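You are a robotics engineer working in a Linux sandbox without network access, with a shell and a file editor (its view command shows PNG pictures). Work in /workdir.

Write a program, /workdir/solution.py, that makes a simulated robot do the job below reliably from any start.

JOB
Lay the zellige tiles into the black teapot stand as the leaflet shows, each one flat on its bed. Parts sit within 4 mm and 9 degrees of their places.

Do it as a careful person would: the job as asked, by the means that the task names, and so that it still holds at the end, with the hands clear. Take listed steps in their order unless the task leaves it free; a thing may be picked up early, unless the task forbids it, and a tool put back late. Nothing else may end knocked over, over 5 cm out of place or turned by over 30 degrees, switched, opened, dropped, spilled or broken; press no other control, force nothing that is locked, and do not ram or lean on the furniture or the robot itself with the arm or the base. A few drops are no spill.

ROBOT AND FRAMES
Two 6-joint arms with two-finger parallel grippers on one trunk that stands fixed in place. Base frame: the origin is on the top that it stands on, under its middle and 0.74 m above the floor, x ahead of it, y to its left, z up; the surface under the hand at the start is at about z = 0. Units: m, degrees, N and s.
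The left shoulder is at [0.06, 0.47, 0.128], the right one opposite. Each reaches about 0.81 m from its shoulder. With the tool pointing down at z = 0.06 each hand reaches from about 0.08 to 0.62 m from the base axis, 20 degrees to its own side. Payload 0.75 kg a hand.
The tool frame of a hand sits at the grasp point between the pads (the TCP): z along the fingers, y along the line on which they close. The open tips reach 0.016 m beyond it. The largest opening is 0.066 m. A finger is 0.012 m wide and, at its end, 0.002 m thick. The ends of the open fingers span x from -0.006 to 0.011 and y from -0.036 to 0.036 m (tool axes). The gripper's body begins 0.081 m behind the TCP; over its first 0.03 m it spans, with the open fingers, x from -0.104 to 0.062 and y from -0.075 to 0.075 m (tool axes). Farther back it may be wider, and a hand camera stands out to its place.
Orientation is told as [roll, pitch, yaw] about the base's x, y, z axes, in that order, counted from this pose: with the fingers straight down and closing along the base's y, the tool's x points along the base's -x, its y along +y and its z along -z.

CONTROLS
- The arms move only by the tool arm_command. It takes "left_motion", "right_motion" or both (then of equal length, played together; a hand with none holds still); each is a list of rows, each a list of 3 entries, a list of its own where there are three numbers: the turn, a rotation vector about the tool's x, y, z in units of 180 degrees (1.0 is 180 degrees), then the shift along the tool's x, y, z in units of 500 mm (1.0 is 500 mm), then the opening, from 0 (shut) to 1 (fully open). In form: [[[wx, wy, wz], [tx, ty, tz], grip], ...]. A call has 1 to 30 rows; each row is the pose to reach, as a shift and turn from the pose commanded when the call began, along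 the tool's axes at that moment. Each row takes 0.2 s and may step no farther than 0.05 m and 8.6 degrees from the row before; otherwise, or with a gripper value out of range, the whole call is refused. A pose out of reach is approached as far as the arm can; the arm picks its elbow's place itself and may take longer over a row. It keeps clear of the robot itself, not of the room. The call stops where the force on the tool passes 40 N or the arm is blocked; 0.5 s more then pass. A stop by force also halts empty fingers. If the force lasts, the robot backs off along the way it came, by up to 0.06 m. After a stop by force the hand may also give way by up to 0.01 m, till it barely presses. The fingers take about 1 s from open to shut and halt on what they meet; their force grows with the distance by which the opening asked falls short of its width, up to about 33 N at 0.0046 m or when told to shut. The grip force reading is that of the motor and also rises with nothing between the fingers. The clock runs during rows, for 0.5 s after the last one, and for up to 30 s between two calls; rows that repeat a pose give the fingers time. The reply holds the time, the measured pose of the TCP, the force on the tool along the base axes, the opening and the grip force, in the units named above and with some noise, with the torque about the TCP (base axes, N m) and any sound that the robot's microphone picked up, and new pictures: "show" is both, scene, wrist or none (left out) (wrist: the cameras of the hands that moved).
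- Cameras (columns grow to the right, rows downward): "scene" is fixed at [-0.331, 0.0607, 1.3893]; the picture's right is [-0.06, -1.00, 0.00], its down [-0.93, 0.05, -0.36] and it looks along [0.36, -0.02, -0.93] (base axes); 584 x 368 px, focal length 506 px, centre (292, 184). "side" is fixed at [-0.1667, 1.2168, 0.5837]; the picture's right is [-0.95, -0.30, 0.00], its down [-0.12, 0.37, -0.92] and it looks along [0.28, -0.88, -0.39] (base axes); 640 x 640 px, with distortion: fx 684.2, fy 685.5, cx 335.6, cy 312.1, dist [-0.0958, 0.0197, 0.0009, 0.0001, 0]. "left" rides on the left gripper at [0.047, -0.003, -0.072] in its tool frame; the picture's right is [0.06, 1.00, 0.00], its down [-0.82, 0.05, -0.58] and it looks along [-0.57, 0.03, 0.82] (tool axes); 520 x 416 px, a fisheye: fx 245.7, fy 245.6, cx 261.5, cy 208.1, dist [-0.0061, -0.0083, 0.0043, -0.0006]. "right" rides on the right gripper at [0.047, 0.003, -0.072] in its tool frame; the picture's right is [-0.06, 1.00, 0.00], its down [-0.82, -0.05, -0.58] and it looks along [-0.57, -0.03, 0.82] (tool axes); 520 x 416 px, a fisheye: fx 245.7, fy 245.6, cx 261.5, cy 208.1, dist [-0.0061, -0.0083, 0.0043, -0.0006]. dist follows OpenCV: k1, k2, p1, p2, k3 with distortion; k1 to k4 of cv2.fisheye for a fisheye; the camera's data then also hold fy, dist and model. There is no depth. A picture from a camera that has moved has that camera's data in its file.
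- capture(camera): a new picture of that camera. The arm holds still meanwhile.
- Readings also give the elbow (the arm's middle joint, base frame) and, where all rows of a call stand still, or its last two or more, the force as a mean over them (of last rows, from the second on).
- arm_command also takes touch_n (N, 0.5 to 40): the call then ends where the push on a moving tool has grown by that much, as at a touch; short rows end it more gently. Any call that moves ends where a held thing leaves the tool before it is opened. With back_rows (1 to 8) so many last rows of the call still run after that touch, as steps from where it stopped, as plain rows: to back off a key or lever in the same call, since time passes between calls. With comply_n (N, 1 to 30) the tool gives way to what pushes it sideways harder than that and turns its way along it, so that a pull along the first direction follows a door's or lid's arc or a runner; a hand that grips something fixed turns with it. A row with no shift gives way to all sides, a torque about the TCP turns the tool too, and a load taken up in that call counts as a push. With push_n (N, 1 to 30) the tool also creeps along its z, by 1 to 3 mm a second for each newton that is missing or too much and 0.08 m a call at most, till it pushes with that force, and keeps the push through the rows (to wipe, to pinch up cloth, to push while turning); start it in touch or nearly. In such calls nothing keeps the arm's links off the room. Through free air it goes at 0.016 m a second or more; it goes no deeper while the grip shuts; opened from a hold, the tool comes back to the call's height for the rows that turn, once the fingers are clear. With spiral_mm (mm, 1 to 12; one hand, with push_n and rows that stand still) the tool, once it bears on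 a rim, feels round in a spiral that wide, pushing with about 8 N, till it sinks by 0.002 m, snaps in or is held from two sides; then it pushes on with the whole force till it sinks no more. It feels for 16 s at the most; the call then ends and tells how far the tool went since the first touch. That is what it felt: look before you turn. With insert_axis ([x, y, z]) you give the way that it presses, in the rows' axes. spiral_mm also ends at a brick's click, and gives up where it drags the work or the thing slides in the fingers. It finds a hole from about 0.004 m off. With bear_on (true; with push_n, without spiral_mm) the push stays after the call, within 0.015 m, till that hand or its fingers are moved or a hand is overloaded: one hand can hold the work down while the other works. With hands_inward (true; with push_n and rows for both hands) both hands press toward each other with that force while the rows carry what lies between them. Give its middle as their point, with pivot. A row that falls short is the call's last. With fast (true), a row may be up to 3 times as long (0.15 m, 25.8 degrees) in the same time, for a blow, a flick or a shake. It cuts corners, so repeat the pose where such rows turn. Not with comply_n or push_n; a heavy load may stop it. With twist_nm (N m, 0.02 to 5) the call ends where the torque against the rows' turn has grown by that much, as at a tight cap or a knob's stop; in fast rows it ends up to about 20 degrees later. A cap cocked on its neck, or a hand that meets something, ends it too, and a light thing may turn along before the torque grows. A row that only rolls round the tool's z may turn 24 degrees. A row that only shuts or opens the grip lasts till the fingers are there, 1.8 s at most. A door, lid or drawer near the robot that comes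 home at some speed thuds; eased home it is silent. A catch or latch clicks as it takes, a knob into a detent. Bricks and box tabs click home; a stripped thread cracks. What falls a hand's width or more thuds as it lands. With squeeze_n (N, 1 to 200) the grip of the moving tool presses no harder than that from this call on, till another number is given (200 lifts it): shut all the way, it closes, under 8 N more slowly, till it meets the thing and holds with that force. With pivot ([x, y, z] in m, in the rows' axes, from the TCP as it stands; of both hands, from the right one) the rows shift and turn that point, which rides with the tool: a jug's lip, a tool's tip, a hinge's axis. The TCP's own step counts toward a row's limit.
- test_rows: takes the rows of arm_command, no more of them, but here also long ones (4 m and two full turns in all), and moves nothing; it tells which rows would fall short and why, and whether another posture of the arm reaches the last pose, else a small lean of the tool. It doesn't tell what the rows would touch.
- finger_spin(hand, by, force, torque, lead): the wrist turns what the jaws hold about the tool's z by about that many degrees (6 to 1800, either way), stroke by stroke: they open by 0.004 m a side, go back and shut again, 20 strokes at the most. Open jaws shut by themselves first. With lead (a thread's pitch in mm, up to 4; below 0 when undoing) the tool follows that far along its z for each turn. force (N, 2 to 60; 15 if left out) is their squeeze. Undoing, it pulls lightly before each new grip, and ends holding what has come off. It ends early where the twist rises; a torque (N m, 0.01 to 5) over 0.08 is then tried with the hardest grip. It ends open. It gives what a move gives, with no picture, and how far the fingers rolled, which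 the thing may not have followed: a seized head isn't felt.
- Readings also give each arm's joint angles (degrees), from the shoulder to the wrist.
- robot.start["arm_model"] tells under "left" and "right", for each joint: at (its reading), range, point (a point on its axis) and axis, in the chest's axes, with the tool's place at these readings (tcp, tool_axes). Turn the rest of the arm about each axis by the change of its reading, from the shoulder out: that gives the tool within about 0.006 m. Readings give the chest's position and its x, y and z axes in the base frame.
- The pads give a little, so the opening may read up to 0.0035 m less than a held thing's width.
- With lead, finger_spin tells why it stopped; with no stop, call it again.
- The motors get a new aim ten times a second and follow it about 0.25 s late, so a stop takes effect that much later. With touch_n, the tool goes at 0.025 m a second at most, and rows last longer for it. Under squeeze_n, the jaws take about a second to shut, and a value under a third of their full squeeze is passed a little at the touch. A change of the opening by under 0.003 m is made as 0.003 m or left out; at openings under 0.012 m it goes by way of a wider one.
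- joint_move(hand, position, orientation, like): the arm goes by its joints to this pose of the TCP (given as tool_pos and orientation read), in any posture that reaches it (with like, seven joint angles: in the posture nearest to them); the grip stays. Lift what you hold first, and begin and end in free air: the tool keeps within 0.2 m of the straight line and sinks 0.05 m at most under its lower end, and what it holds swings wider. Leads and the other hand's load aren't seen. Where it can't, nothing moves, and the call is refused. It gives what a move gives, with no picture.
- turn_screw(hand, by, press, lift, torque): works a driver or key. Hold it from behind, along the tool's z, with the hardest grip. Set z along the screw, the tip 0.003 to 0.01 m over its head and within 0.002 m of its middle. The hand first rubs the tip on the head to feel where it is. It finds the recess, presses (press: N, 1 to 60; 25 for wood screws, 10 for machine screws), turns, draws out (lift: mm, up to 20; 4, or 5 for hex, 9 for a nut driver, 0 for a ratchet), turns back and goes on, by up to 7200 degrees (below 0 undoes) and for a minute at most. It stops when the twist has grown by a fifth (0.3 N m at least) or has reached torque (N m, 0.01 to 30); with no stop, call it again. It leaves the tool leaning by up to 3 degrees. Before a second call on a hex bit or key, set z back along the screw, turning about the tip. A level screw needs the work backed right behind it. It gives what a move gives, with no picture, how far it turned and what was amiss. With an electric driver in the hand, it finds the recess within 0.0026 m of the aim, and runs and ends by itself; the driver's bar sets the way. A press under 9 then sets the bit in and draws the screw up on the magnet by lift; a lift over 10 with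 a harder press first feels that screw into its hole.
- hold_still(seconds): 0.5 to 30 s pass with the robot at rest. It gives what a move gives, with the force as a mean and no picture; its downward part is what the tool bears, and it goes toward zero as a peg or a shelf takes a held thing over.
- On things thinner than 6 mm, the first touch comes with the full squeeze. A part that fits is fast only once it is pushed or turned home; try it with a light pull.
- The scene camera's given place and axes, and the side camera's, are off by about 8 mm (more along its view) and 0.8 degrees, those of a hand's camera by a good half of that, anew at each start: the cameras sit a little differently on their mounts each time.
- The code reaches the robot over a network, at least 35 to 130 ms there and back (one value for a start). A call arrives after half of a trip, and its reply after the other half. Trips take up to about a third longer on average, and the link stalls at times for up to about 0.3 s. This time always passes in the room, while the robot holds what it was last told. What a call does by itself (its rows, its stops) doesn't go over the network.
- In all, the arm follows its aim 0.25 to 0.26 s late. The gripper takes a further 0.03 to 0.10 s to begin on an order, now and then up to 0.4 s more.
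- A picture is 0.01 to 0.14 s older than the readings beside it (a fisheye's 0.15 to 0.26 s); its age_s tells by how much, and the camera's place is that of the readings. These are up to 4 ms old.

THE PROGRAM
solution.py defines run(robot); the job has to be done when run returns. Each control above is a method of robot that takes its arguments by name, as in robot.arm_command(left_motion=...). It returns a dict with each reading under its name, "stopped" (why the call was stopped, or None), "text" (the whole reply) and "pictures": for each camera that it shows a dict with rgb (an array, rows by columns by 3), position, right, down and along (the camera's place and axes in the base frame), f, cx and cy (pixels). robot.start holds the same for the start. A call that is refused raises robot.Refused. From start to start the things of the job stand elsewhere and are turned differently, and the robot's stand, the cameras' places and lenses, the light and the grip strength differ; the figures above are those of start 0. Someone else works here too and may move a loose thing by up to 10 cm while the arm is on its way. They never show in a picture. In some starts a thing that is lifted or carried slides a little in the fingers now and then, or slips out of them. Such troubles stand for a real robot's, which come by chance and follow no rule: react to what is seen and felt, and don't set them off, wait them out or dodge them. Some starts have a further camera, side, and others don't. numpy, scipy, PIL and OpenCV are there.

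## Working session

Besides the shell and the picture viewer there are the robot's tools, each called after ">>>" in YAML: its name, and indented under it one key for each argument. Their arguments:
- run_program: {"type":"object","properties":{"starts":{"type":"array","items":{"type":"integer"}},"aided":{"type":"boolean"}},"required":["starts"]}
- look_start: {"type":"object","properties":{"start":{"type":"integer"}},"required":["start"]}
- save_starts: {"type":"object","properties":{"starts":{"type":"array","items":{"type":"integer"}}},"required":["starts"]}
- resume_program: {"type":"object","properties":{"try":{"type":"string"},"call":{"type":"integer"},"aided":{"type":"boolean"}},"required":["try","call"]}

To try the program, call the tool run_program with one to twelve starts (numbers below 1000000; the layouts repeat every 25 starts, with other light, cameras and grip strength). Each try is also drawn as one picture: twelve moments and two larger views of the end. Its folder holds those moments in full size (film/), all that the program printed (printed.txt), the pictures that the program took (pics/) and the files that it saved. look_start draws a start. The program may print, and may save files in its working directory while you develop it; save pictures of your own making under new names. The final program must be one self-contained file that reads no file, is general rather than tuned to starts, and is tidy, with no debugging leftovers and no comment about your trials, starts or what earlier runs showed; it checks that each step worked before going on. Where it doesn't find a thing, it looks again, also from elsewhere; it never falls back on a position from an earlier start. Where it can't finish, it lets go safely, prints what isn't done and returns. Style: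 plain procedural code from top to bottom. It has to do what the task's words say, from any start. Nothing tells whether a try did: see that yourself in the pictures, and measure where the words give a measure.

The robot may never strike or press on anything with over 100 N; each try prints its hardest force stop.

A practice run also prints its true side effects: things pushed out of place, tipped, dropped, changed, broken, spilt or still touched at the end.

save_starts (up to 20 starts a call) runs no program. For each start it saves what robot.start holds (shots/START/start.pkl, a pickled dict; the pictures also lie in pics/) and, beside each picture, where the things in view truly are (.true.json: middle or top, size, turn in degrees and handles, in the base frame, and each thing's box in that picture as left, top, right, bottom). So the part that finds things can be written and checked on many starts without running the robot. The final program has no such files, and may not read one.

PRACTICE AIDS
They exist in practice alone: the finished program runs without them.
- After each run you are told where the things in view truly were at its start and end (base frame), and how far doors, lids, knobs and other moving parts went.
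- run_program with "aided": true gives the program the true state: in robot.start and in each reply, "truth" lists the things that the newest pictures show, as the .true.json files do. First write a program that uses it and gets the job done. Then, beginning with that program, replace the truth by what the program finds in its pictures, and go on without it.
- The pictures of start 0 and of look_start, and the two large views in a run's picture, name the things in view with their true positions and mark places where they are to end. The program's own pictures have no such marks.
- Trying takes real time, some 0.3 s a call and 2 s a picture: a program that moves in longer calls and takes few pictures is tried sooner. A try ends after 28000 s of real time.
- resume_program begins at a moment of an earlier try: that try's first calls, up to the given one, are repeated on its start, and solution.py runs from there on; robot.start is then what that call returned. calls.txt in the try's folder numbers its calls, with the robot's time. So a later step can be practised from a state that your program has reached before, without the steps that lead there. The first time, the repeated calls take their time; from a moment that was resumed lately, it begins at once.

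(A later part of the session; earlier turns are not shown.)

```bash
cd /workdir/dev; cat p[0-9]_*.py | sed -n 620,1180p
```

```text
    for used in itertools.product((0, 1), repeat=6):
        step = np.linalg.lstsq(J * used, error, rcond=None)[0] * used
        options.append((np.sum((error - J @ step) ** 2) + np.dot(used, (2.2, 1.5, 1.5, 2.0, 1.0, 1.2)), step))
    return arm.q + min(options, key=lambda option: option[0])[1]


def nudge(arm, goal):
    far = np.linalg.norm(pose_error(tool_pose(arm), goal)[:3]) > 15 * MM
    q, step = (joints_for(arm, goal), 10 * MM) if far else (fine_joints(arm, goal), 5 * MM)
    aims = rows_between(arm, arm.aim, aim_for(arm, q), step)
    play(arm, aims + aims[-1:])


def is_near(T, goal, across, up):
    error = pose_error(T, goal)
    sizes = np.hypot(*error[:2]), abs(error[2]), np.hypot(*error[3:5]), abs(error[5])
    return np.all(np.less(sizes, (across, up, 1.6 * DEG, across / 0.04)))


def settle(arm, goal, across, up, nudges=12):
    """Nudges the tool until it is that near to the goal, with limits that widen a little each time; gives the error left."""
    for slack in 1 + 0.06 * np.arange(nudges):
        if is_near(tool_pose(arm), goal, slack * across, slack * up):
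            break
        nudge(arm, goal)
    error = pose_error(tool_pose(arm), goal)
    if np.hypot(*error[:2]) > across + 4 * MM or abs(error[2]) > up + 10 * MM or np.linalg.norm(error[3:]) > 8 * DEG:
        raise Setback(f"the {arm.name} hand does not get to its place")
    return error


# ---------------------------------------------------------------- keeping clear of the room

# Balls (x, y, z, radius) in the tool's frame: generous ones round the gripper, and those that the robot keeps off its own body.
GRIPPER = np.array([(-95, 0, -115, 40), (0, 55, -95, 35), (0, -55, -95, 35), (47, 0, -85, 27), (0, 0, -150, 45), (0, 0, -200, 45),
                    (0, 30, -50, 28), (0, -30, -50, 28), (0, 0, -10, 28)]) * MM
FINGER_BALLS = np.array([(-4, -1, -5, 11), (10, 11, -15, 6), (-19, 20, -46, 6)]) * MM
BODY_BALLS = np.array([(16, 65, -99, 14), (54, 0, -103, 19), (-82, 13, -92, 6), (0, 0, -200, 45)]) * MM
# The arms' feet and columns and the mast's foot and pole, as rounded blocks:
# x, y, half length, half width, top, corner radius, lean to the rear.
FIXTURES = np.array([(60, y, *block) for y in (470, -470) for block in ((110, 104, 106, 90, 0), (50, 50, 170, 40, 0))]
                    + [(0, 0, 52, 48, 63, 43, 0), (0, 0, 46, 12, 900, 12, 330)]) * MM
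CRUISE_Z = 58 * MM


def room_from_robot(T, opening):
    balls = np.concatenate([FINGER_BALLS + (0, opening / 2, 0, 0), BODY_BALLS])
    balls = np.concatenate([balls, balls * (1, -1, 1, 1)])
    x, y, z = apply(T, balls[:, :3]).T[..., None]
    middle_x, middle_y, half_x, half_y, top, corner, lean = FIXTURES.T
    beyond = np.array([np.abs(x + lean * z - middle_x) - half_x, np.abs(y - middle_y) - half_y])
    beside = np.hypot(*np.maximum(beyond + corner, 0)) - corner
    distance = np.hypot(np.maximum(beside, 0), np.maximum(z - top, 0)) + np.minimum(np.maximum(beside, z - top), 0)
    return np.min(distance.min(1) - balls[:, 3])


def room_from_things(world, T):
    """The gripper's room from the leaflet, and its body's from what lies on the table."""
    centres, radii = apply(T, GRIPPER[:, :3]), GRIPPER[:, 3]
    x, y, z = apply(inv(world.leaflet), centres).T
    sin, cos = np.sin(LEAFLET_LEAN), np.cos(LEAFLET_LEAN)
    beyond = np.c_[z * sin - x * cos, np.abs(y) - LEAFLET_WIDTH / 2, z - LEAFLET_HEIGHT * cos]
    # The table, the stand and the loose tiles count as drums: x, y, radius, top.
    drums = np.array([(0, 0, 9, 3 * MM), (*world.stand[:2, 3], STAND_RADIUS, TOP_Z)]
                     + [(*tile.pose[:2, 3], 35 * MM, 20 * MM) for tile in world.loose])
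    beside, above = np.linalg.norm(centres[:4, None, :2] - drums[:, :2], axis=-1) - drums[:, 2], centres[:4, 2:] - drums[:, 3]
    body = np.hypot(np.maximum(beside, 0), np.maximum(above, 0)).min(1) - radii[:4]
    return min(np.min(np.linalg.norm(np.maximum(beyond, 0), axis=1) - radii), 2 * body.min())


def clearance(world, T, opening=FULL_OPENING):
    """The room that the gripper has; below zero it is too near to something."""
    return min(room_from_things(world, T), room_from_robot(T, opening) + 6 * MM)


def travel(world, arm, goal):
    """Swings the hand to a pose above the things on the table, drawn in on the way where it would come close to something."""
    def drawn_in(q):
        T = forward(arm, q + arm.offsets)
        middle = joints_for(arm, pointing_down(*(arm.shoulder[:2] + (0.3, 0)), max(tips_of(T)[2], CRUISE_Z), 0))
        return np.r_[q[0], middle[1:5], q[5]]

    def risk(aims):
        poses = [forward(arm, q + arm.offsets) for q in [first, *aims]]
        rooms = np.array([(room_from_things(world, T), tips_of(T)[2] - CRUISE_Z + 14 * MM) for T in poses])
        if np.any(rooms.min(0) < np.minimum(rooms[[0, -1]].min(0), 10 * MM) - 4 * MM):
            return np.inf
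        return sum(0.01 + max(0, 1 - clearance(world, T, arm.grip * FULL_OPENING) / (25 * MM)) ** 3 for T in poses)

    first, last = arm.aim, aim_for(arm, joints_for(arm, goal))
    if len(rows_between(arm, first, last, 36 * MM)) > 30:
        travel(world, arm, forward(arm, drawn_in((first + last) / 2) + arm.offsets))
        first = arm.aim
    vias = ([], [drawn_in(first)], [drawn_in(last)], [drawn_in((first + last) / 2)], [drawn_in(first), drawn_in(last)])
    routes = [[q for a, b in zip([first, *via], [*via, last]) for q in rows_between(arm, a, b, 36 * MM)] for via in vias]
    for cost, aims in sorted(((risk(aims), aims) for aims in routes), key=lambda option: option[0]):
        if cost < np.inf and is_allowed(arm, aims):
            return play(arm, aims)
    raise NoWay(f"the {arm.name} arm has no clear way")


def views_from(world, arm, goals):
    """Takes a picture, with the fingers open, from each of the poses that the hand has a clear way to."""
    for goal in goals:
        if not arm.load:
            arm.grip = 1.0
        with contextlib.suppress(NoWay):
            travel(world, arm, goal)
            yield look(arm)


def rise(arm, height=CRUISE_Z):
    """Lifts the hand straight up until the fingertips are at least that high."""
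    here = tool_pose(arm)
    if tips_of(here)[2] < height - 4 * MM:
        nudge(arm, shifted(here, z=height - tips_of(here)[2]))


def resting_pose(arm):
    return pointing_down(0.3, 0.46 * arm.side, 0.24, 0)


def send_to_rest(world, arm):
    if gap(tool_pose(arm), resting_pose(arm)) > 30 * MM:
        rise(arm)
        travel(world, arm, resting_pose(arm))


def call_up(world, arm, height=CRUISE_Z):
    """Sends the other arm to rest, so that this one has the table to itself, and lifts this one's hand to travel."""
    for other in world.arms:
        if other is not arm:
            send_to_rest(world, other)
    rise(arm, height)


def nearest_arm(world, spot):
    return min(world.arms, key=lambda arm: np.linalg.norm(spot - arm.shoulder[:2]))


def bearing_of(arm, spot):
    return np.arctan2(*(spot - arm.shoulder[:2])[::-1])


def safely(world, arm, T):
    """The pose, drawn toward the shoulder as far as it takes for the arm to get there safely."""
    for pull in [*np.arange(0, 0.4, 0.02), *np.arange(0, -0.2, -0.02)]:
        pose = shifted(T, *polar(-pull, bearing_of(arm, T[:2, 3])))
        if in_range(arm, shifted(pose, z=10 * MM)) and clearance(world, pose) > 30 * MM:
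            return pose
    return resting_pose(arm)


def facing(world, arm, target, height, turn, pitch=0.0):
    """A pose from which the hand's camera faces a point on the table."""
    yaw = bearing_of(arm, target) + turn
    place = target - polar((height + 0.06) * np.tan(40 * DEG - pitch) - 0.044, yaw)
    return safely(world, arm, pointing_down(*place, height, yaw, pitch))


# ---------------------------------------------------------------- finding the stand, and the arms' errors from it

RIM_MARKS = np.concatenate([at_height(polar(r, np.arange(8) * EIGHTH), RIM_Z) for r in (0.06, 0.1)])
# Height of the fingertips, turn and pitch of the hand for the looks at the stand, the high ones first.
STAND_LOOKS = [(0.2, 0, 0), (0.24, 0, -15), (0.16, -60, 10), (0.12, -100, -10), (0.1, 60, 0), (0.08, -10, 0)]


def find_mounts(world):
    for arm in world.arms:
        fits = []
        for shift in ((0, 0, 0), (0.03, -0.05 * arm.side, -0.05), (0.04, 0.05 * arm.side, -0.1)):
            jump(arm, joints_for(arm, shifted(resting_pose(arm), *shift)))
            set_opening(arm, FULL_OPENING)
            look(arm)
            fits.append(find_mount(arm.reply["pictures"][arm.name], arm.mount, arm.opening))
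            if fits[-1][1] > 0.85:
                break
        arm.mount = max(fits, key=lambda fit: fit[1])[0]


def fit_offsets(world, sightings):
    """Adopts the joints' offsets and the stand's place that explain all sightings; tells whether it did.

    Offsets that fit badly or put the fingertips far from their readings are refused, for then the stand has been moved.
    """
    def tool(x, arm, q):
        return forward(arm, q + (x[:6] if arm is world.arms[0] else x[6:12]))

    def stand(x):
        return world.stand @ flat(x[12], x[13], 0, x[14])

    def misses(x):
        result = []
        for arm, q, view, seen_at in sightings:
            poses = seen_at, view.pose @ inv(tool(x, arm, q) @ arm.mount) @ stand(x)
            seen, expected = (project(view, apply(pose, RIM_MARKS)) for pose in poses)
            result.append((expected - seen)[is_clear(view, seen)].ravel())
        return result

    spread = np.r_[[3 * DEG] * 12, 0.05, 0.05, 1]
    guess = np.r_[world.arms[0].offsets, world.arms[1].offsets, 0, 0, 0]
    x = least_squares(lambda x: np.concatenate(misses(x) + [x / spread]), guess, loss="soft_l1", x_scale=0.01).x
    shifts = np.array([tips_of(tool(x, arm, q)) - tips_of(forward(arm, q)) for arm, q, _, _ in sightings])
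    if max(np.sqrt(np.mean(miss ** 2)) for miss in misses(x)) > 2 or np.any(np.abs(shifts) > (35 * MM, 35 * MM, 15 * MM)):
        return False
    world.arms[0].offsets, world.arms[1].offsets, world.stand = x[:6], x[6:12], stand(x)
    return True


def calibrate(world):
    """Looks at the empty stand from several sides with each hand, and finds the joints' offsets from the looks that agree."""
    sightings = []
    for arm in world.arms:
        call_up(world, arm)
        goals = (facing(world, arm, world.stand[:2, 3], z, turn * DEG * arm.side, pitch * DEG) for z, turn, pitch in STAND_LOOKS)
        for view in views_from(world, arm, goals):
            fit = lock_on_stand(view, seek_stand(view, world.stand[:2, 3], (0.12, 0.12)), [])
            if fit.share < 0.6 or fit.count < 150:
                continue
            if not sightings:
                world.stand = level(fit.pose, 0)
            eighths = round((yaw_of(world.stand) - yaw_of(fit.pose)) / EIGHTH)
            sighting = (arm, arm.q, view, fit.pose @ flat(0, 0, 0, eighths * EIGHTH))
            if fit_offsets(world, sightings + [sighting]):
                sightings.append(sighting)
        send_to_rest(world, arm)
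        if sum(sighting[0] is arm for sighting in sightings) < 3:
            raise Setback(f"the {arm.name} hand's looks at the teapot stand do not agree")


def overview(world):
    """The scene camera's picture, and the stand's rough place in it."""
    picture = world.robot.capture(camera="scene")["pictures"]["scene"]
    view = make_view(picture, given_pose(picture))
    return view, seek_stand(view, (0.3, 0), (0.18, 0.28))


def set_up(world):
    """Finds the cameras' mounts, the leaflet, the stand and the joints' offsets."""
    for arm in world.arms:
        rise(arm, 0.15)
    find_mounts(world)
    for arm in world.arms:
        jump(arm, joints_for(arm, resting_pose(arm)))
    view, seen_from_above = overview(world)
    world.stand, world.leaflet = seen_from_above, seek_leaflet(view)
    calibrate(world)
    if gap(overview(world)[1], seen_from_above) > 9 * MM:
        raise Setback("the teapot stand was moved while the hands looked at it")
    error = world.stand[:2, 3] - seen_from_above[:2, 3]
    world.leaflet = shifted(world.leaflet, *error * (np.linalg.norm(error) < 45 * MM))
    world.stand = flat(*world.stand[:2, 3], 0, wrap(yaw_of(world.stand), EIGHTH))
    world.ready = True


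# ---------------------------------------------------------------- finding the loose tiles

CELL = 1.5 * MM
# Where the fingertips go for a survey (x, y on the arm's own side) and how the hand turns, in two rounds.
SURVEYS = [[(0.28, 0.1, -90), (0.28, 0.31, -90), (0.28, 0.52, -90)],
           [(0.4, 0.25, 0), (0.14, 0.2, -160), (0.42, 0.5, 20), (0.22, 0.56, 150), (0.25, 0.0, -60)]]


def glazes(rgb, seen):
    """Which cells of a map have the colour of each kind of tile, which are bright as with glare, and which show wood."""
    r, g, b = np.moveaxis(np.log(rgb + 8), -1, 0)
    usual = np.median(rgb[seen & (b - r <= np.percentile((b - r)[seen], 60))], 0)
    filled = np.where((seen & (rgb[..., 0] > 0.45 * usual[0]))[..., None], rgb, usual).astype(np.uint8)
    wood = np.log(cv2.resize(cv2.medianBlur(filled[::4, ::4].copy(), 15), rgb.shape[1::-1]) + 8.0)
    more_r, more_g, more_b = np.moveaxis(np.log(rgb + 8) - wood, -1, 0)
    greener, paler = more_g - (more_r + more_b) / 2, more_b - more_r
    masks = {"star": (greener > 0.11) & (paler < -0.1) & (more_r > 0),
             "blue": (b - g > 0.1) & (more_b > -0.3),
             "green": (greener > 0.11) & (paler > 0.3) & (more_g > -0.6)}
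    masks["white"] = (more_b > 0.42) & (paler > 0.12) & ~masks["blue"] & ~masks["green"]
    bright, bare = more_g > 0.27, (np.abs(paler) < 0.22) & (np.abs(greener) < 0.12)
    return {kind: mask & seen for kind, mask in masks.items()}, bright & seen, bare & seen


def stencil(kind, yaw, side_shift):
    """Plus where a map shows a tile's glaze, top and side, and minus in a band around that."""
    inside = np.zeros((57, 57), np.uint8)
    outline = outline_at(kind, flat(0, 0, 0, yaw))
    for share in (-0.5, 0, 0.5):
        cv2.fillPoly(inside, [np.round(((outline + share * side_shift) / CELL + 28) * 8).astype(np.int32)], 1, shift=3)
    band = cv2.dilate(inside, cv2.getStructuringElement(cv2.MORPH_ELLIPSE, (7, 7))) - inside
    return ((inside - 1.0 * band) / inside.sum()).astype(np.float32)


def fit_tile(view, kind, pose, spread, reaches):
    return fit_pose([view], lambda _, eye: tile_edges(kind, eye), pose, spread, reaches)


def fit_lying(view, kind, pose, slack, height_slack=1.5 * MM):
    """Fits a tile that lies flat, from a pose that may be off by the slack."""
    reach = max(slack * view.focal[0] / np.linalg.norm(pose[:3, 3] - view.pose[:3, 3]), 2.5)
    spread = [2 * slack, 2 * slack, height_slack, 0.5 * DEG, 0.5 * DEG, 10 * DEG]
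    return fit_tile(view, kind, pose, spread, np.geomspace(reach, 1.5, 4))


def spot_tiles(view, z, centre, half, allowed):
    """The tiles that lie with their tops at a height, in a window and there only where allowed(places) says so."""
    rgb, seen, places = top_view(view, centre, (half, half), CELL, z)
    masks, bright, wood = glazes(rgb, seen)
    eye, tiles, open_ground = view.pose[:3, 3], [], allowed(places)
    for kind, coloured in masks.items():
        area = cv2.contourArea((OUTLINE[kind] / CELL).astype(np.float32))
        mask = coloured if kind == "white" else coloured | bright & (cv2.dilate(np.uint8(coloured), np.ones((25, 25))) > 0)
        votes = np.pad(np.float32(2.0 * mask - seen), 60)
        _, labels, boxes, middles = cv2.connectedComponentsWithStats(np.uint8(mask & open_ground))
        for (left, top, width, height, size), middle, colour in zip(boxes, middles, np.bincount(labels[coloured & open_ground])):
            if colour < 0.2 * area or not 0.5 * area < size < 4 * area:
                continue
            side_shift = (eye[:2] - places[int(middle[1]), int(middle[0])]) * GLAZE / (eye[2] - z)
            window = votes[top + 32:top + height + 88, left + 32:left + width + 88].copy()
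            yaws = np.arange(0, SYMMETRY[kind], 7.5 * DEG)
            stencils = [stencil(kind, yaw, side_shift) for yaw in yaws]
            for _ in range(int(size / area / 1.8) + 1):
                scores = np.array([cv2.matchTemplate(window, s, cv2.TM_CCORR) for s in stencils])
                turn, row, col = np.unravel_index(np.argmax(scores), scores.shape)
                window[row:row + 57, col:col + 57][stencils[turn] > 0] = -1
                if scores.max() < 0.7:
                    break
                place = places[top + row, left + col] - side_shift / 2
                flips = (0, np.pi) if SYMMETRY[kind] > np.pi else (0,)
                fit = best_fit(fit_lying(view, kind, flat(*place, z, yaws[turn] + flip), 3 * MM) for flip in flips)
                around = np.abs(np.linalg.norm(places[::3, ::3] - place, axis=-1) - 40 * MM) < 5 * MM
                if fit.share > 0.55 and fit.count > 30 and wood[::3, ::3][around].sum() > 0.3 * seen[::3, ::3][around].sum():
                    tiles.append(SimpleNamespace(kind=kind, pose=fit.pose, seen_from=np.linalg.norm(fit.pose[:3, 3] - eye)))
    return tiles


def cover_leaflet(world, view):
    half = LEAFLET_WIDTH / 2 + 10 * MM
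    cover(view, apply(world.leaflet, leaflet_points([half, half, -half, -half], [0, LEAFLET_HEIGHT, LEAFLET_HEIGHT, 0])), 1)


def is_workable(places):
    """Which places are on the table, beside the robot's own feet and within the reach of an arm."""
    x, y = places[..., 0], np.abs(places[..., 1])
    ahead, aside = x - SHOULDERS["left"][0], y - SHOULDERS["left"][1]
    beside_robot = (np.hypot(np.maximum(ahead, 0), aside) > 0.105) & (np.hypot(x, y) > 65 * MM)
    return beside_robot & (np.hypot(ahead, aside) < 0.72) & (np.abs(x - 0.27) < 0.45) & (y < 0.78)


def note_tiles(world, view):
    """Brings the list of loose tiles up to date with a picture."""
    def in_reach(places):
        near = np.linalg.norm(places - eye[:2], axis=-1) < 1.15 * eye[2]
        return near & is_workable(places) & (np.linalg.norm(places - world.stand[:2, 3], axis=-1) > STAND_RADIUS)

    eye = view.pose[:3, 3]
    cover_leaflet(world, view)
    found = [tile for tile in spot_tiles(view, THICK, eye[:2], 1.2 * eye[2], in_reach)
             if np.linalg.norm(outline_at(tile.kind, tile.pose) - world.stand[:2, 3], axis=1).min() > STAND_RADIUS + 4 * MM]
    for tile in found:
        same = [old for old in world.loose if gap(old.pose, tile.pose) < (25 if old.kind == tile.kind else 12) * MM]
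        if all(tile.seen_from < 1.3 * old.seen_from for old in same):
            world.loose = [old for old in world.loose if not any(old is other for other in same)] + [tile]
    return found


def forget(world, tile):
    world.loose = [other for other in world.loose if other is not tile]


def free_slots(world, kind):
    return [slot for slot in SLOTS[kind] if slot not in world.laid]


def unaccounted(world, kind):
    """How many tiles of a kind are neither laid nor known to lie on the table."""
    return len(free_slots(world, kind)) - sum(tile.kind == kind for tile in world.loose)


def missing_kinds(world):
    return [kind for kind in SLOTS if unaccounted(world, kind) > 0]


def survey(world):
    """Looks over the table until every tile is known; gives the pictures."""
    views = []
    for stops in SURVEYS:
        for arm in sorted(world.arms, key=lambda arm: -gap(tool_pose(arm), resting_pose(arm))):
            for x, y, yaw in stops:
                goal = pointing_down(x, y * arm.side, 0.28, yaw * DEG * arm.side)
                if missing_kinds(world) and in_range(arm, goal) and clearance(world, goal) > 20 * MM:
                    call_up(world, arm)
                    for view in views_from(world, arm, [goal]):
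                        note_tiles(world, view)
                        views.append(view)
    return views


# ---------------------------------------------------------------- choosing tile, arm, grip and slot

# Grips as (turn of the hand, width, place along the tile, depth below its top). The fingers take the star by two notches and
# the others by two parallel sides; a diamond high up, because its neighbours leave no room for a finger.
PETAL_GRIPS = [(yaw, 21.9 * MM, -2 * MM, 9 * MM) for yaw in (0, np.pi)]
GRIPS = {"star": [((k + 0.5) * EIGHTH, 49.7 * MM, 0, 10 * MM) for k in range(8)], "blue": PETAL_GRIPS, "green": PETAL_GRIPS,
         "white": [(k * EIGHTH / 2, 19.8 * MM, 0, 6 * MM) for k in (1, -1, 7, -7)]}
# Grips by the two ends, which only serve to fetch a tile out of a tight spot.
END_GRIPS = {kind: [(yaw, np.ptp(outline[:, 0]), 0, 9 * MM) for yaw in (np.pi / 2, -np.pi / 2) if kind != "star"]
             for kind, outline in OUTLINE.items()}
# Pitch and lean of the hand, for tiles that it cannot take from straight above.
PITCHES, LEANS = np.array([0, -10, 10, -22, 22, -32, 32]) * DEG, np.array([0, -10, 10, -20, 20]) * DEG
TILTS = sorted(itertools.product(PITCHES, LEANS), key=np.linalg.norm)
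HOVER, FINGER_ROOM, RELEASE_ROOM = 42 * MM, 7.5 * MM, 6 * MM
# The cost, counted like strain, of setting a tile down on the way to take it anew.
DETOUR = 7


def grip_pose(grip, pitch=0.0, lean=0.0):
    """The tool's pose in the frame of the tile that it takes."""
    yaw, _, along, depth = grip
    x, y = polar(-depth / 2 * np.tan(pitch), yaw)
    return pointing_down(along + x, y, 3 * MM * abs(np.sin(pitch)) - depth, yaw, pitch, lean)


def strain(world, arm, T, width):
    """How awkward it is for the arm to work at a pose and just above it; infinite where it cannot."""
    above = shifted(T, z=HOVER if tips_of(T)[2] < THICK else 30 * MM)
    if not (in_range(arm, above) and in_range(arm, T)):
        return np.inf
    opening, q = min(width + 2 * FINGER_ROOM, FULL_OPENING), joints_for(arm, above)
    room = min(clearance(world, T, opening), clearance(world, above, opening))
    if room < 0:
        return np.inf
    failures = sum(6 * np.exp(-np.sum(turn_of(inv(T) @ old) ** 2) / (15 * DEG) ** 2)
                   for other, old in world.failed if other is arm and np.linalg.norm(tips_of(old) - tips_of(T)) < 15 * MM)
    return failures + 12 * max(0, 1 - room / (24 * MM)) ** 2 + max(0, 1.5 - q[2] / (25 * DEG)) + 0.4 * (q[5] / np.pi) ** 2


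def crowding(world, tile, T, width):
    """How much the stand and the other tiles are in the way of the open fingers; far more than a detour if they would touch."""
    edges = [apply(world.stand, at_height(polar(STAND_RADIUS, np.arange(180) * 2 * DEG), RIM_Z))]
    edges += [apply(other.pose, at_height(along_outline(OUTLINE[other.kind], 3 * MM, 0)[0], 0))
              for other in world.loose if other is not tile and gap(other.pose, T) < 0.12]
    x, y, z = (apply(inv(T), np.concatenate(edges)) - FINGERTIPS).T
    # The fingers grow wider and thicker from their tips up.
    beyond = [np.abs(x) - 5 * MM + 0.33 * z, np.abs(y) - width / 2 - FINGER_ROOM - TIP_OUTER[1] + 0.43 * z, z]
    return np.interp(np.max(beyond, 0).min() / MM, (-10, 1, 6), (70, 20, 0))


def best_slot(world, arm, kind, in_tile, width):
    """The free slot that the arm serves best with the tool at this pose in the tile's frame: strain, slot, turn of the tile."""
    return min((strain(world, arm, world.stand @ slot_pose(slot) @ flat(0, 0, 0, turn) @ in_tile, width), slot, turn)
               for slot in free_slots(world, kind) for turn in np.arange(0, 2 * np.pi - 0.01, SYMMETRY[kind]))


def slant_of(in_tile):
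    """How far the tool is from pointing straight down at a tile's top."""
    return np.pi - tilt_of(in_tile)


def release_pose(load, limit):
    """The tool's pose for letting go of a tile at the origin, as near to flat as a limit on the tool's slant allows."""
    in_tile = inv(load.pose)
    axis = np.cross(in_tile[:3, 2], (0, 0, -1))
    T = frame(turn=max(slant_of(in_tile) - limit, 0) * axis / (np.linalg.norm(axis) + 1e-9)) @ in_tile
    corners = apply(T @ load.pose, corners_of(load.kind))
    fingers = apply(T, finger_points(load.width + 2 * RELEASE_ROOM))
    return shifted(T, *-corners.mean(0)[:2], -min(corners[:, 2].min(), fingers[:, 2].min() - 2 * MM))


def best_stopover(world, arm, release):
    """The tool's pose at a free place on the table from which one of the arms can take the held tile on to a slot."""
    kind, turned = arm.load.kind, yaw_of(release @ arm.load.pose)
    onward = [(other, grip_pose(grip), grip[1], min(best_slot(world, other, kind, grip_pose(grip), grip[1])[0], 20))
              for other in world.arms for grip in GRIPS[kind][:4]]
    best = (np.inf, None)
    for x, y in itertools.product(np.arange(0.08, 0.52, 0.03), np.arange(-0.54, 0.55, 0.03)):
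        place = flat(x, y, THICK, 0)
        room = min([gap(place, world.stand) - 0.085] + [gap(place, tile.pose) for tile in world.loose])
        for yaw in np.arange(8) * EIGHTH:
            T, pose = flat(x, y, 0, yaw) @ release, flat(x, y, THICK, yaw + turned)
            cost = gap(place, tool_pose(arm)) + gap(place, world.stand)
            cost += 40 * max(0, 0.085 - room) + 15 * slant_of(release) * abs(x - 0.32)
            if room > 62 * MM and cost < best[0]:
                cost += strain(world, arm, T, arm.load.width)
                if cost < best[0]:
                    cost += min(last + min(strain(world, other, pose @ grip, width), 20) for other, grip, width, last in onward)
                    best = min(best, (cost, T), key=lambda option: option[0])
    return best[1]


def plan(world, kind):
    """The easiest next tile of a kind, with the arm and the grip to take it by, and whether it can go straight to a slot."""
    best = None
    for (pitch, lean), arm, grip in itertools.product(TILTS, world.arms, GRIPS[kind] + END_GRIPS[kind]):
        by_ends, in_tile, onward = grip not in GRIPS[kind], grip_pose(grip, pitch, lean), None
        for tile in (tile for tile in world.loose if tile.kind == kind and not (by_ends and lean)):
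            cost = 8 * abs(pitch) + 25 * abs(lean) + 3 * by_ends + gap(tool_pose(arm), tile.pose)
            if best is None or cost < best.cost:
                cost += strain(world, arm, tile.pose @ in_tile, grip[1])
            if cost < (best.cost if best else np.inf):
                if onward is None and (by_ends or lean or abs(pitch) > 12 * DEG):
                    onward = DETOUR
                elif onward is None:
                    onward = min(best_slot(world, arm, kind, in_tile, grip[1])[0] + 6 * abs(pitch), DETOUR)
                cost += onward + crowding(world, tile, tile.pose @ in_tile, grip[1])
                if best is None or cost < best.cost:
                    best = SimpleNamespace(cost=cost, arm=arm, tile=tile, width=grip[1], depth=grip[3], in_tile=in_tile,
                                           upright=grip_pose(grip, pitch), direct=onward < DETOUR)
    return best


# ---------------------------------------------------------------- checking the mosaic

def see_stand(world, view, expected, slack):
    """The stand's pose in a picture, when it is within the slack of where it is expected."""
    spread = [2 * slack, 2 * slack, 1.5 * MM, 0.7 * DEG, 0.7 * DEG, 2 * DEG]
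    fit = fit_stand(view, list(world.laid.values()), expected, spread, np.geomspace(slack / (0.5 * MM), 1.5, 5))
    if fit.share < 0.42 or fit.count < 60:
        raise Setback("the stand is not where it was")
    return fit.pose


def from_stand(view, stand):
    """A copy of the view with its camera told in the stand's frame."""
    return SimpleNamespace(**{**vars(view), "pose": inv(stand) @ view.pose})


def error_in_slot(world, views, kind, slot, lenient=False):
    """A tile's pose in its slot's frame, by the edges that the rim and its neighbours leave in sight; None if none is there."""
    def edges_at(pose, eye):
        edges = tile_edges(kind, eye)
        return edges[in_sight(heights, apply(pose, edges[:, :3] + 0.7 * MM * edges[:, 6:9]) + (0, 0, 0.5 * MM), apply(pose, eye))]

    heights, trust = height_map([tile for other, tile in world.laid.items() if other != slot]), min(len(views), 3)
    spread = [2.5 * MM, 2.5 * MM, 0.7 * MM * trust, DEG * trust, DEG * trust, 4 * DEG]
    fit = fit_pose(views, edges_at, slot_pose(slot), spread, (5, 3.5, 2.5, 1.5))
    # A diamond that has rolled over in its slot still shows many of the right edges.
    least_share = 0.5 if lenient else 0.7 if kind == "white" else 0.55
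    return inv(slot_pose(slot)) @ fit.pose if fit.share > least_share and fit.count > 35 else None


def is_seated(kind, error):
    """Whether a tile with this pose in its slot's frame lies flat on the bed and in its place."""
    if error is None or error[2, 3] > 2.5 * MM or tilt_of(error) > 5 * DEG:
        return False
    return np.hypot(*error[:2, 3]) < 3.3 * MM and abs(wrap(yaw_of(error), SYMMETRY[kind])) < 8 * DEG


def look_at_stand(world, arm, turn):
    """A picture from above the stand, told in the stand's frame, or None; finds the stand anew if it has been moved."""
    middle, laid = world.stand[:2, 3], list(world.laid.values())
    goals = [safely(world, arm, pointing_down(*middle, z, bearing_of(arm, middle) + turn)) for z in (0.13, 0.25)]
    for view in views_from(world, arm, goals):
        if arm.load:
            view = covered_by_tile(view, arm.load.kind, tool_pose(arm) @ arm.load.pose)
        fit = fit_stand(view, laid, world.stand, [10 * MM] * 3 + [2 * DEG] * 3, (9, 6, 4, 2.5, 1.5))
        if fit.share < 0.55:
            rough = seek_stand(view, middle, (0.15, 0.15)) @ flat(0, 0, 0, yaw_of(world.stand))
            anew = lock_on_stand(view, rough, laid)
            fit = anew if anew.count > 1.15 * fit.count else fit
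        if fit.share > 0.45 and fit.count > 100:
            if gap(fit.pose, world.stand) > 5 * MM or abs(yaw_of(inv(world.stand) @ fit.pose)) > 3 * DEG:
                world.stand = level(fit.pose, 0)
            return from_stand(view, fit.pose)
    return None
```

>>> run_program:
  starts: [323,302,309,38,13,168]
  aided: true

```text
start 323: the program ran to its end; ended at 1111 s after 706 calls; force stops 0; side effects: none; picture: runs/040_start323/film.png
truly, at the start (base frame, m): teapot stand middle [0.253, -0.011, 0.013], turned 49.0 degrees; star tile middle [0.183, -0.328, 0.008], turned -174.0 degrees; petal tile middle [0.059, 0.308, 0.008], turned -93.0 degrees; diamond tile middle [0.409, 0.288, 0.008], turned 124.0 degrees; diamond tile middle [0.107, 0.234, 0.008], turned -100.0 degrees; petal tile middle [0.269, 0.204, 0.008], turned 4.0 degrees; diamond tile middle [0.362, -0.456, 0.008], turned -139.0 degrees; diamond tile middle [0.349, -0.33, 0.008], turned -33.0 degrees; diamond tile middle [0.322, 0.37, 0.008], turned 132.0 degrees; petal tile middle [0.217, -0.464, 0.008], turned -77.0 degrees; diamond tile middle [0.234, 0.443, 0.008], turned -166.0 degrees; petal tile middle [0.334, 0.454, 0.008], turned 81.0 degrees; diamond tile middle [0.302, -0.531, 0.008], turned -10.0 degrees; diamond tile middle [0.189, -0.233, 0.008], turned -172.0 degrees; petal tile middle [0.015, -0.214, 0.008], turned -110.0 degrees; petal tile middle [0.444, -0.367, 0.008], turned -43.0 degrees
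truly, at the end (base frame, m): teapot stand middle [0.253, -0.011, 0.013], turned 49.0 degrees; star tile middle [0.253, -0.01, 0.025], turned -129.0 degrees; petal tile middle [0.275, -0.054, 0.025], turned -63.0 degrees; diamond tile middle [0.292, 0.033, 0.025], turned 50.0 degrees; diamond tile middle [0.209, 0.026, 0.025], turned -39.0 degrees; petal tile middle [0.297, -0.026, 0.025], turned -18.0 degrees; diamond tile middle [0.258, -0.069, 0.025], turned -86.0 degrees; diamond tile middle [0.196, -0.016, 0.025], turned 6.0 degrees; diamond tile middle [0.216, -0.055, 0.025], turned 50.0 degrees; petal tile middle [0.208, 0.003, 0.025], turned 164.0 degrees; diamond tile middle [0.249, 0.046, 0.025], turned 93.0 degrees; petal tile middle [0.232, 0.03, 0.025], turned 116.0 degrees; diamond tile middle [0.312, -0.007, 0.025], turned 5.0 degrees; diamond tile middle [0.298, -0.05, 0.025], turned 139.0 degrees; petal tile middle [0.238, -0.056, 0.025], turned -107.0 degrees; petal tile middle [0.211, -0.032, 0.025], turned -153.0 degrees
laid 17 cpu 49 setbacks 1

start 302: the program ran to its end; ended at 907 s after 613 calls; force stops 0; side effects: none; picture: runs/040_start302/film.png
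truly, at the start (base frame, m): teapot stand middle [0.285, 0.0, 0.013], turned -90.0 degrees; star tile middle [0.276, -0.221, 0.008], turned 91.0 degrees; petal tile middle [0.298, 0.162, 0.008], turned 24.0 degrees; diamond tile middle [0.168, -0.141, 0.008], turned -8.0 degrees; diamond tile middle [0.199, 0.322, 0.008], turned -31.0 degrees; petal tile middle [0.179, 0.145, 0.008], turned 50.0 degrees; diamond tile middle [0.432, -0.436, 0.008], turned -158.0 degrees; diamond tile middle [0.228, -0.33, 0.008], turned -127.0 degrees; diamond tile middle [0.338, 0.364, 0.008], turned 74.0 degrees; petal tile middle [0.092, -0.102, 0.008], turned -69.0 degrees; diamond tile middle [0.432, -0.007, 0.008], turned -132.0 degrees; petal tile middle [0.16, 0.241, 0.008], turned -154.0 degrees; diamond tile middle [0.388, -0.206, 0.008], turned -68.0 degrees; diamond tile middle [0.294, -0.348, 0.008], turned -113.0 degrees; petal tile middle [0.354, -0.135, 0.008], turned -16.0 degrees; petal tile middle [0.323, -0.505, 0.008], turned -150.0 degrees
truly, at the end (base frame, m): teapot stand middle [0.285, 0.0, 0.013], turned -90.0 degrees; star tile middle [0.285, 0.0, 0.025], turned 134.0 degrees; petal tile middle [0.328, 0.016, 0.025], turned 21.0 degrees; diamond tile middle [0.343, -0.001, 0.025], turned -1.0 degrees; diamond tile middle [0.244, 0.042, 0.025], turned -44.0 degrees; petal tile middle [0.241, 0.018, 0.025], turned 159.0 degrees; diamond tile middle [0.243, -0.042, 0.025], turned -135.0 degrees; diamond tile middle [0.227, -0.001, 0.025], turned -180.0 degrees; diamond tile middle [0.285, 0.059, 0.025], turned 90.0 degrees; petal tile middle [0.266, -0.042, 0.025], turned -114.0 degrees; diamond tile middle [0.327, 0.042, 0.025], turned -134.0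 degrees; petal tile middle [0.267, 0.044, 0.025], turned 112.0 degrees; diamond tile middle [0.326, -0.043, 0.025], turned -44.0 degrees; diamond tile middle [0.286, -0.058, 0.025], turned -91.0 degrees; petal tile middle [0.328, -0.018, 0.025], turned -21.0 degrees; petal tile middle [0.242, -0.018, 0.025], turned -157.0 degrees
laid 17 cpu 34 setbacks 1

start 309: the program ran to its end; ended at 992 s after 668 calls; force stops 0; side effects: none; picture: runs/040_start309/film.png
truly, at the start (base frame, m): teapot stand middle [0.285, 0.1, 0.013], turned -90.0 degrees; star tile middle [0.144, -0.149, 0.008], turned 141.0 degrees; petal tile middle [0.377, 0.601, 0.008], turned -104.0 degrees; diamond tile middle [0.127, 0.161, 0.008], turned -41.0 degrees; diamond tile middle [0.308, 0.248, 0.008], turned -131.0 degrees; petal tile middle [0.387, 0.27, 0.008], turned -140.0 degrees; diamond tile middle [0.332, -0.364, 0.008], turned 164.0 degrees; diamond tile middle [0.464, 0.183, 0.008], turned -16.0 degrees; diamond tile middle [0.131, 0.303, 0.008], turned -56.0 degrees; petal tile middle [0.244, -0.087, 0.008], turned -118.0 degrees; diamond tile middle [0.565, 0.45, 0.008], turned -98.0 degrees; petal tile middle [0.416, 0.347, 0.008], turned -167.0 degrees; diamond tile middle [0.35, -0.045, 0.008], turned -9.0 degrees; diamond tile middle [0.26, -0.269, 0.008], turned 86.0 degrees; petal tile middle [0.087, -0.243, 0.008], turned 138.0 degrees; petal tile middle [0.333, -0.287, 0.008], turned -147.0 degrees
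truly, at the end (base frame, m): teapot stand middle [0.285, 0.1, 0.013], turned -90.0 degrees; star tile middle [0.284, 0.1, 0.025], turned 135.0 degrees; petal tile middle [0.24, 0.083, 0.025], turned -157.0 degrees; diamond tile middle [0.326, 0.059, 0.025], turned -45.0 degrees; diamond tile middle [0.244, 0.142, 0.025], turned 134.0 degrees; petal tile middle [0.242, 0.12, 0.025], turned 157.0 degrees; diamond tile middle [0.284, 0.041, 0.025], turned -89.0 degrees; diamond tile middle [0.328, 0.142, 0.025], turned 45.0 degrees; diamond tile middle [0.285, 0.158, 0.025], turned -90.0 degrees; petal tile middle [0.303, 0.143, 0.025], turned 68.0 degrees; diamond tile middle [0.226, 0.101, 0.025], turned 180.0 degrees; petal tile middle [0.267, 0.143, 0.025], turned 112.0 degrees; diamond tile middle [0.344, 0.1, 0.025], turned -2.0 degrees; diamond tile middle [0.244, 0.06, 0.025], turned 46.0 degrees; petal tile middle [0.268, 0.057, 0.025], turned -113.0 degrees; petal tile middle [0.329, 0.119, 0.025], turned 23.0 degrees
laid 17 cpu 35 setbacks 1

start 38: the program ran to its end; ended at 984 s after 665 calls; force stops 0; side effects: none; picture: runs/040_start38/film.png
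truly, at the start (base frame, m): teapot stand middle [0.333, -0.002, 0.013], turned -73.0 degrees; star tile middle [0.142, 0.1, 0.008], turned 68.0 degrees; petal tile middle [0.247, 0.256, 0.008], turned -106.0 degrees; diamond tile middle [0.152, 0.306, 0.008], turned 28.0 degrees; diamond tile middle [0.324, 0.256, 0.008], turned 13.0 degrees; petal tile middle [0.076, 0.18, 0.008], turned -164.0 degrees; diamond tile middle [0.358, -0.35, 0.008], turned -107.0 degrees; diamond tile middle [0.079, -0.345, 0.008], turned 152.0 degrees; diamond tile middle [0.466, 0.225, 0.008], turned 27.0 degrees; petal tile middle [0.13, -0.003, 0.008], turned 107.0 degrees; diamond tile middle [0.184, 0.212, 0.008], turned 165.0 degrees; petal tile middle [0.548, 0.407, 0.008], turned 126.0 degrees; diamond tile middle [0.319, -0.184, 0.008], turned -174.0 degrees; diamond tile middle [0.194, -0.322, 0.008], turned -115.0 degrees; petal tile middle [0.3, -0.322, 0.008], turned -28.0 degrees; petal tile middle [0.226, -0.198, 0.008], turned -79.0 degrees
truly, at the end (base frame, m): teapot stand middle [0.333, -0.002, 0.013], turned -73.0 degrees; star tile middle [0.332, -0.001, 0.025], turned 108.0 degrees; petal tile middle [0.369, 0.028, 0.025], turned 39.0 degrees; diamond tile middle [0.361, 0.049, 0.025], turned -119.0 degrees; diamond tile middle [0.282, 0.025, 0.025], turned -28.0 degrees; petal tile middle [0.286, 0.002, 0.025], turned 173.0 degrees; diamond tile middle [0.306, -0.055, 0.025], turned -118.0 degrees; diamond tile middle [0.386, -0.029, 0.025], turned 152.0 degrees; diamond tile middle [0.388, 0.016, 0.025], turned 15.0 degrees; petal tile middle [0.338, 0.045, 0.025], turned 84.0 degrees; diamond tile middle [0.316, 0.055, 0.025], turned 107.0 degrees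; petal tile middle [0.302, 0.034, 0.025], turned 131.0 degrees; diamond tile middle [0.279, -0.018, 0.025], turned -163.0 degrees; diamond tile middle [0.35, -0.058, 0.025], turned -73.0 degrees; petal tile middle [0.33, -0.048, 0.025], turned -96.0 degrees; petal tile middle [0.298, -0.032, 0.025], turned -141.0 degrees
laid 17 cpu 37 setbacks 5

start 13: the program ran to its end; ended at 1027 s after 694 calls; force stops 0; side effects: none; picture: runs/040_start13/film.png
truly, at the start (base frame, m): teapot stand middle [0.333, -0.002, 0.013], turned -73.0 degrees; star tile middle [0.142, 0.1, 0.008], turned 67.0 degrees; petal tile middle [0.248, 0.256, 0.008], turned -106.0 degrees; diamond tile middle [0.152, 0.306, 0.008], turned 28.0 degrees; diamond tile middle [0.324, 0.255, 0.008], turned 13.0 degrees; petal tile middle [0.076, 0.18, 0.008], turned -164.0 degrees; diamond tile middle [0.357, -0.35, 0.008], turned -107.0 degrees; diamond tile middle [0.078, -0.345, 0.008], turned 152.0 degrees; diamond tile middle [0.466, 0.224, 0.008], turned 27.0 degrees; petal tile middle [0.13, -0.003, 0.008], turned 107.0 degrees; diamond tile middle [0.185, 0.212, 0.008], turned 165.0 degrees; petal tile middle [0.548, 0.407, 0.008], turned 126.0 degrees; diamond tile middle [0.319, -0.184, 0.008], turned -174.0 degrees; diamond tile middle [0.194, -0.322, 0.008], turned -115.0 degrees; petal tile middle [0.3, -0.322, 0.008], turned -28.0 degrees; petal tile middle [0.226, -0.198, 0.008], turned -79.0 degrees
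truly, at the end (base frame, m): teapot stand middle [0.333, -0.002, 0.013], turned -73.0 degrees; star tile middle [0.333, -0.003, 0.025], turned 108.0 degrees; petal tile middle [0.368, 0.029, 0.025], turned 40.0 degrees; diamond tile middle [0.389, 0.015, 0.025], turned 17.0 degrees; diamond tile middle [0.282, 0.025, 0.025], turned -28.0 degrees; petal tile middle [0.287, 0.002, 0.025], turned 174.0 degrees; diamond tile middle [0.305, -0.054, 0.025], turned -119.0 degrees; diamond tile middle [0.385, -0.031, 0.025], turned 152.0 degrees; diamond tile middle [0.36, 0.049, 0.025], turned -117.0 degrees; petal tile middle [0.338, 0.045, 0.025], turned 84.0 degrees; diamond tile middle [0.317, 0.054, 0.025], turned 106.0 degrees; petal tile middle [0.304, 0.034, 0.025], turned 130.0 degrees; diamond tile middle [0.277, -0.02, 0.025], turned -164.0 degrees; diamond tile middle [0.352, -0.058, 0.025], turned -73.0 degrees; petal tile middle [0.329, -0.05, 0.025], turned -96.0 degrees; petal tile middle [0.296, -0.033, 0.025], turned -140.0 degrees
laid 17 cpu 43 setbacks 4

start 168: the program ran to its end; ended at 963 s after 647 calls; force stops 0; side effects: none; picture: runs/040_start168/film.png
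truly, at the start (base frame, m): teapot stand middle [0.268, 0.041, 0.013], turned 89.0 degrees; star tile middle [0.553, -0.219, 0.008], turned 76.0 degrees; petal tile middle [0.117, 0.348, 0.008], turned 144.0 degrees; diamond tile middle [0.516, 0.48, 0.008], turned 158.0 degrees; diamond tile middle [0.373, 0.425, 0.008], turned 40.0 degrees; petal tile middle [0.386, 0.252, 0.008], turned 28.0 degrees; diamond tile middle [0.466, -0.24, 0.008], turned 151.0 degrees; diamond tile middle [0.432, 0.022, 0.008], turned -151.0 degrees; diamond tile middle [0.28, 0.321, 0.008], turned -127.0 degrees; petal tile middle [0.237, -0.212, 0.008], turned -137.0 degrees; diamond tile middle [0.233, 0.462, 0.008], turned 106.0 degrees; petal tile middle [0.218, 0.279, 0.008], turned -6.0 degrees; diamond tile middle [0.436, -0.455, 0.008], turned 96.0 degrees; diamond tile middle [0.267, -0.362, 0.008], turned 106.0 degrees; petal tile middle [0.365, -0.177, 0.008], turned 134.0 degrees; petal tile middle [0.301, -0.183, 0.008], turned 39.0 degrees
truly, at the end (base frame, m): teapot stand middle [0.268, 0.041, 0.013], turned 89.0 degrees; star tile middle [0.268, 0.042, 0.025], turned 136.0 degrees; petal tile middle [0.312, 0.059, 0.025], turned 22.0 degrees; diamond tile middle [0.268, 0.1, 0.025], turned 89.0 degrees; diamond tile middle [0.227, 0.084, 0.025], turned -46.0 degrees; petal tile middle [0.31, 0.024, 0.025], turned -23.0 degrees; diamond tile middle [0.209, 0.041, 0.025], turned -180.0 degrees; diamond tile middle [0.326, 0.042, 0.025], turned 180.0 degrees; diamond tile middle [0.31, -0.002, 0.025], turned 135.0 degrees; petal tile middle [0.25, -0.002, 0.025], turned -114.0 degrees; diamond tile middle [0.31, 0.083, 0.025], turned -135.0 degrees; petal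 tile middle [0.285, -0.003, 0.025], turned -69.0 degrees; diamond tile middle [0.227, -0.001, 0.025], turned -135.0 degrees; diamond tile middle [0.267, -0.019, 0.025], turned 91.0 degrees; petal tile middle [0.286, 0.084, 0.025], turned 68.0 degrees; petal tile middle [0.224, 0.024, 0.025], turned -158.0 degrees
laid 17 cpu 36 setbacks 1
```

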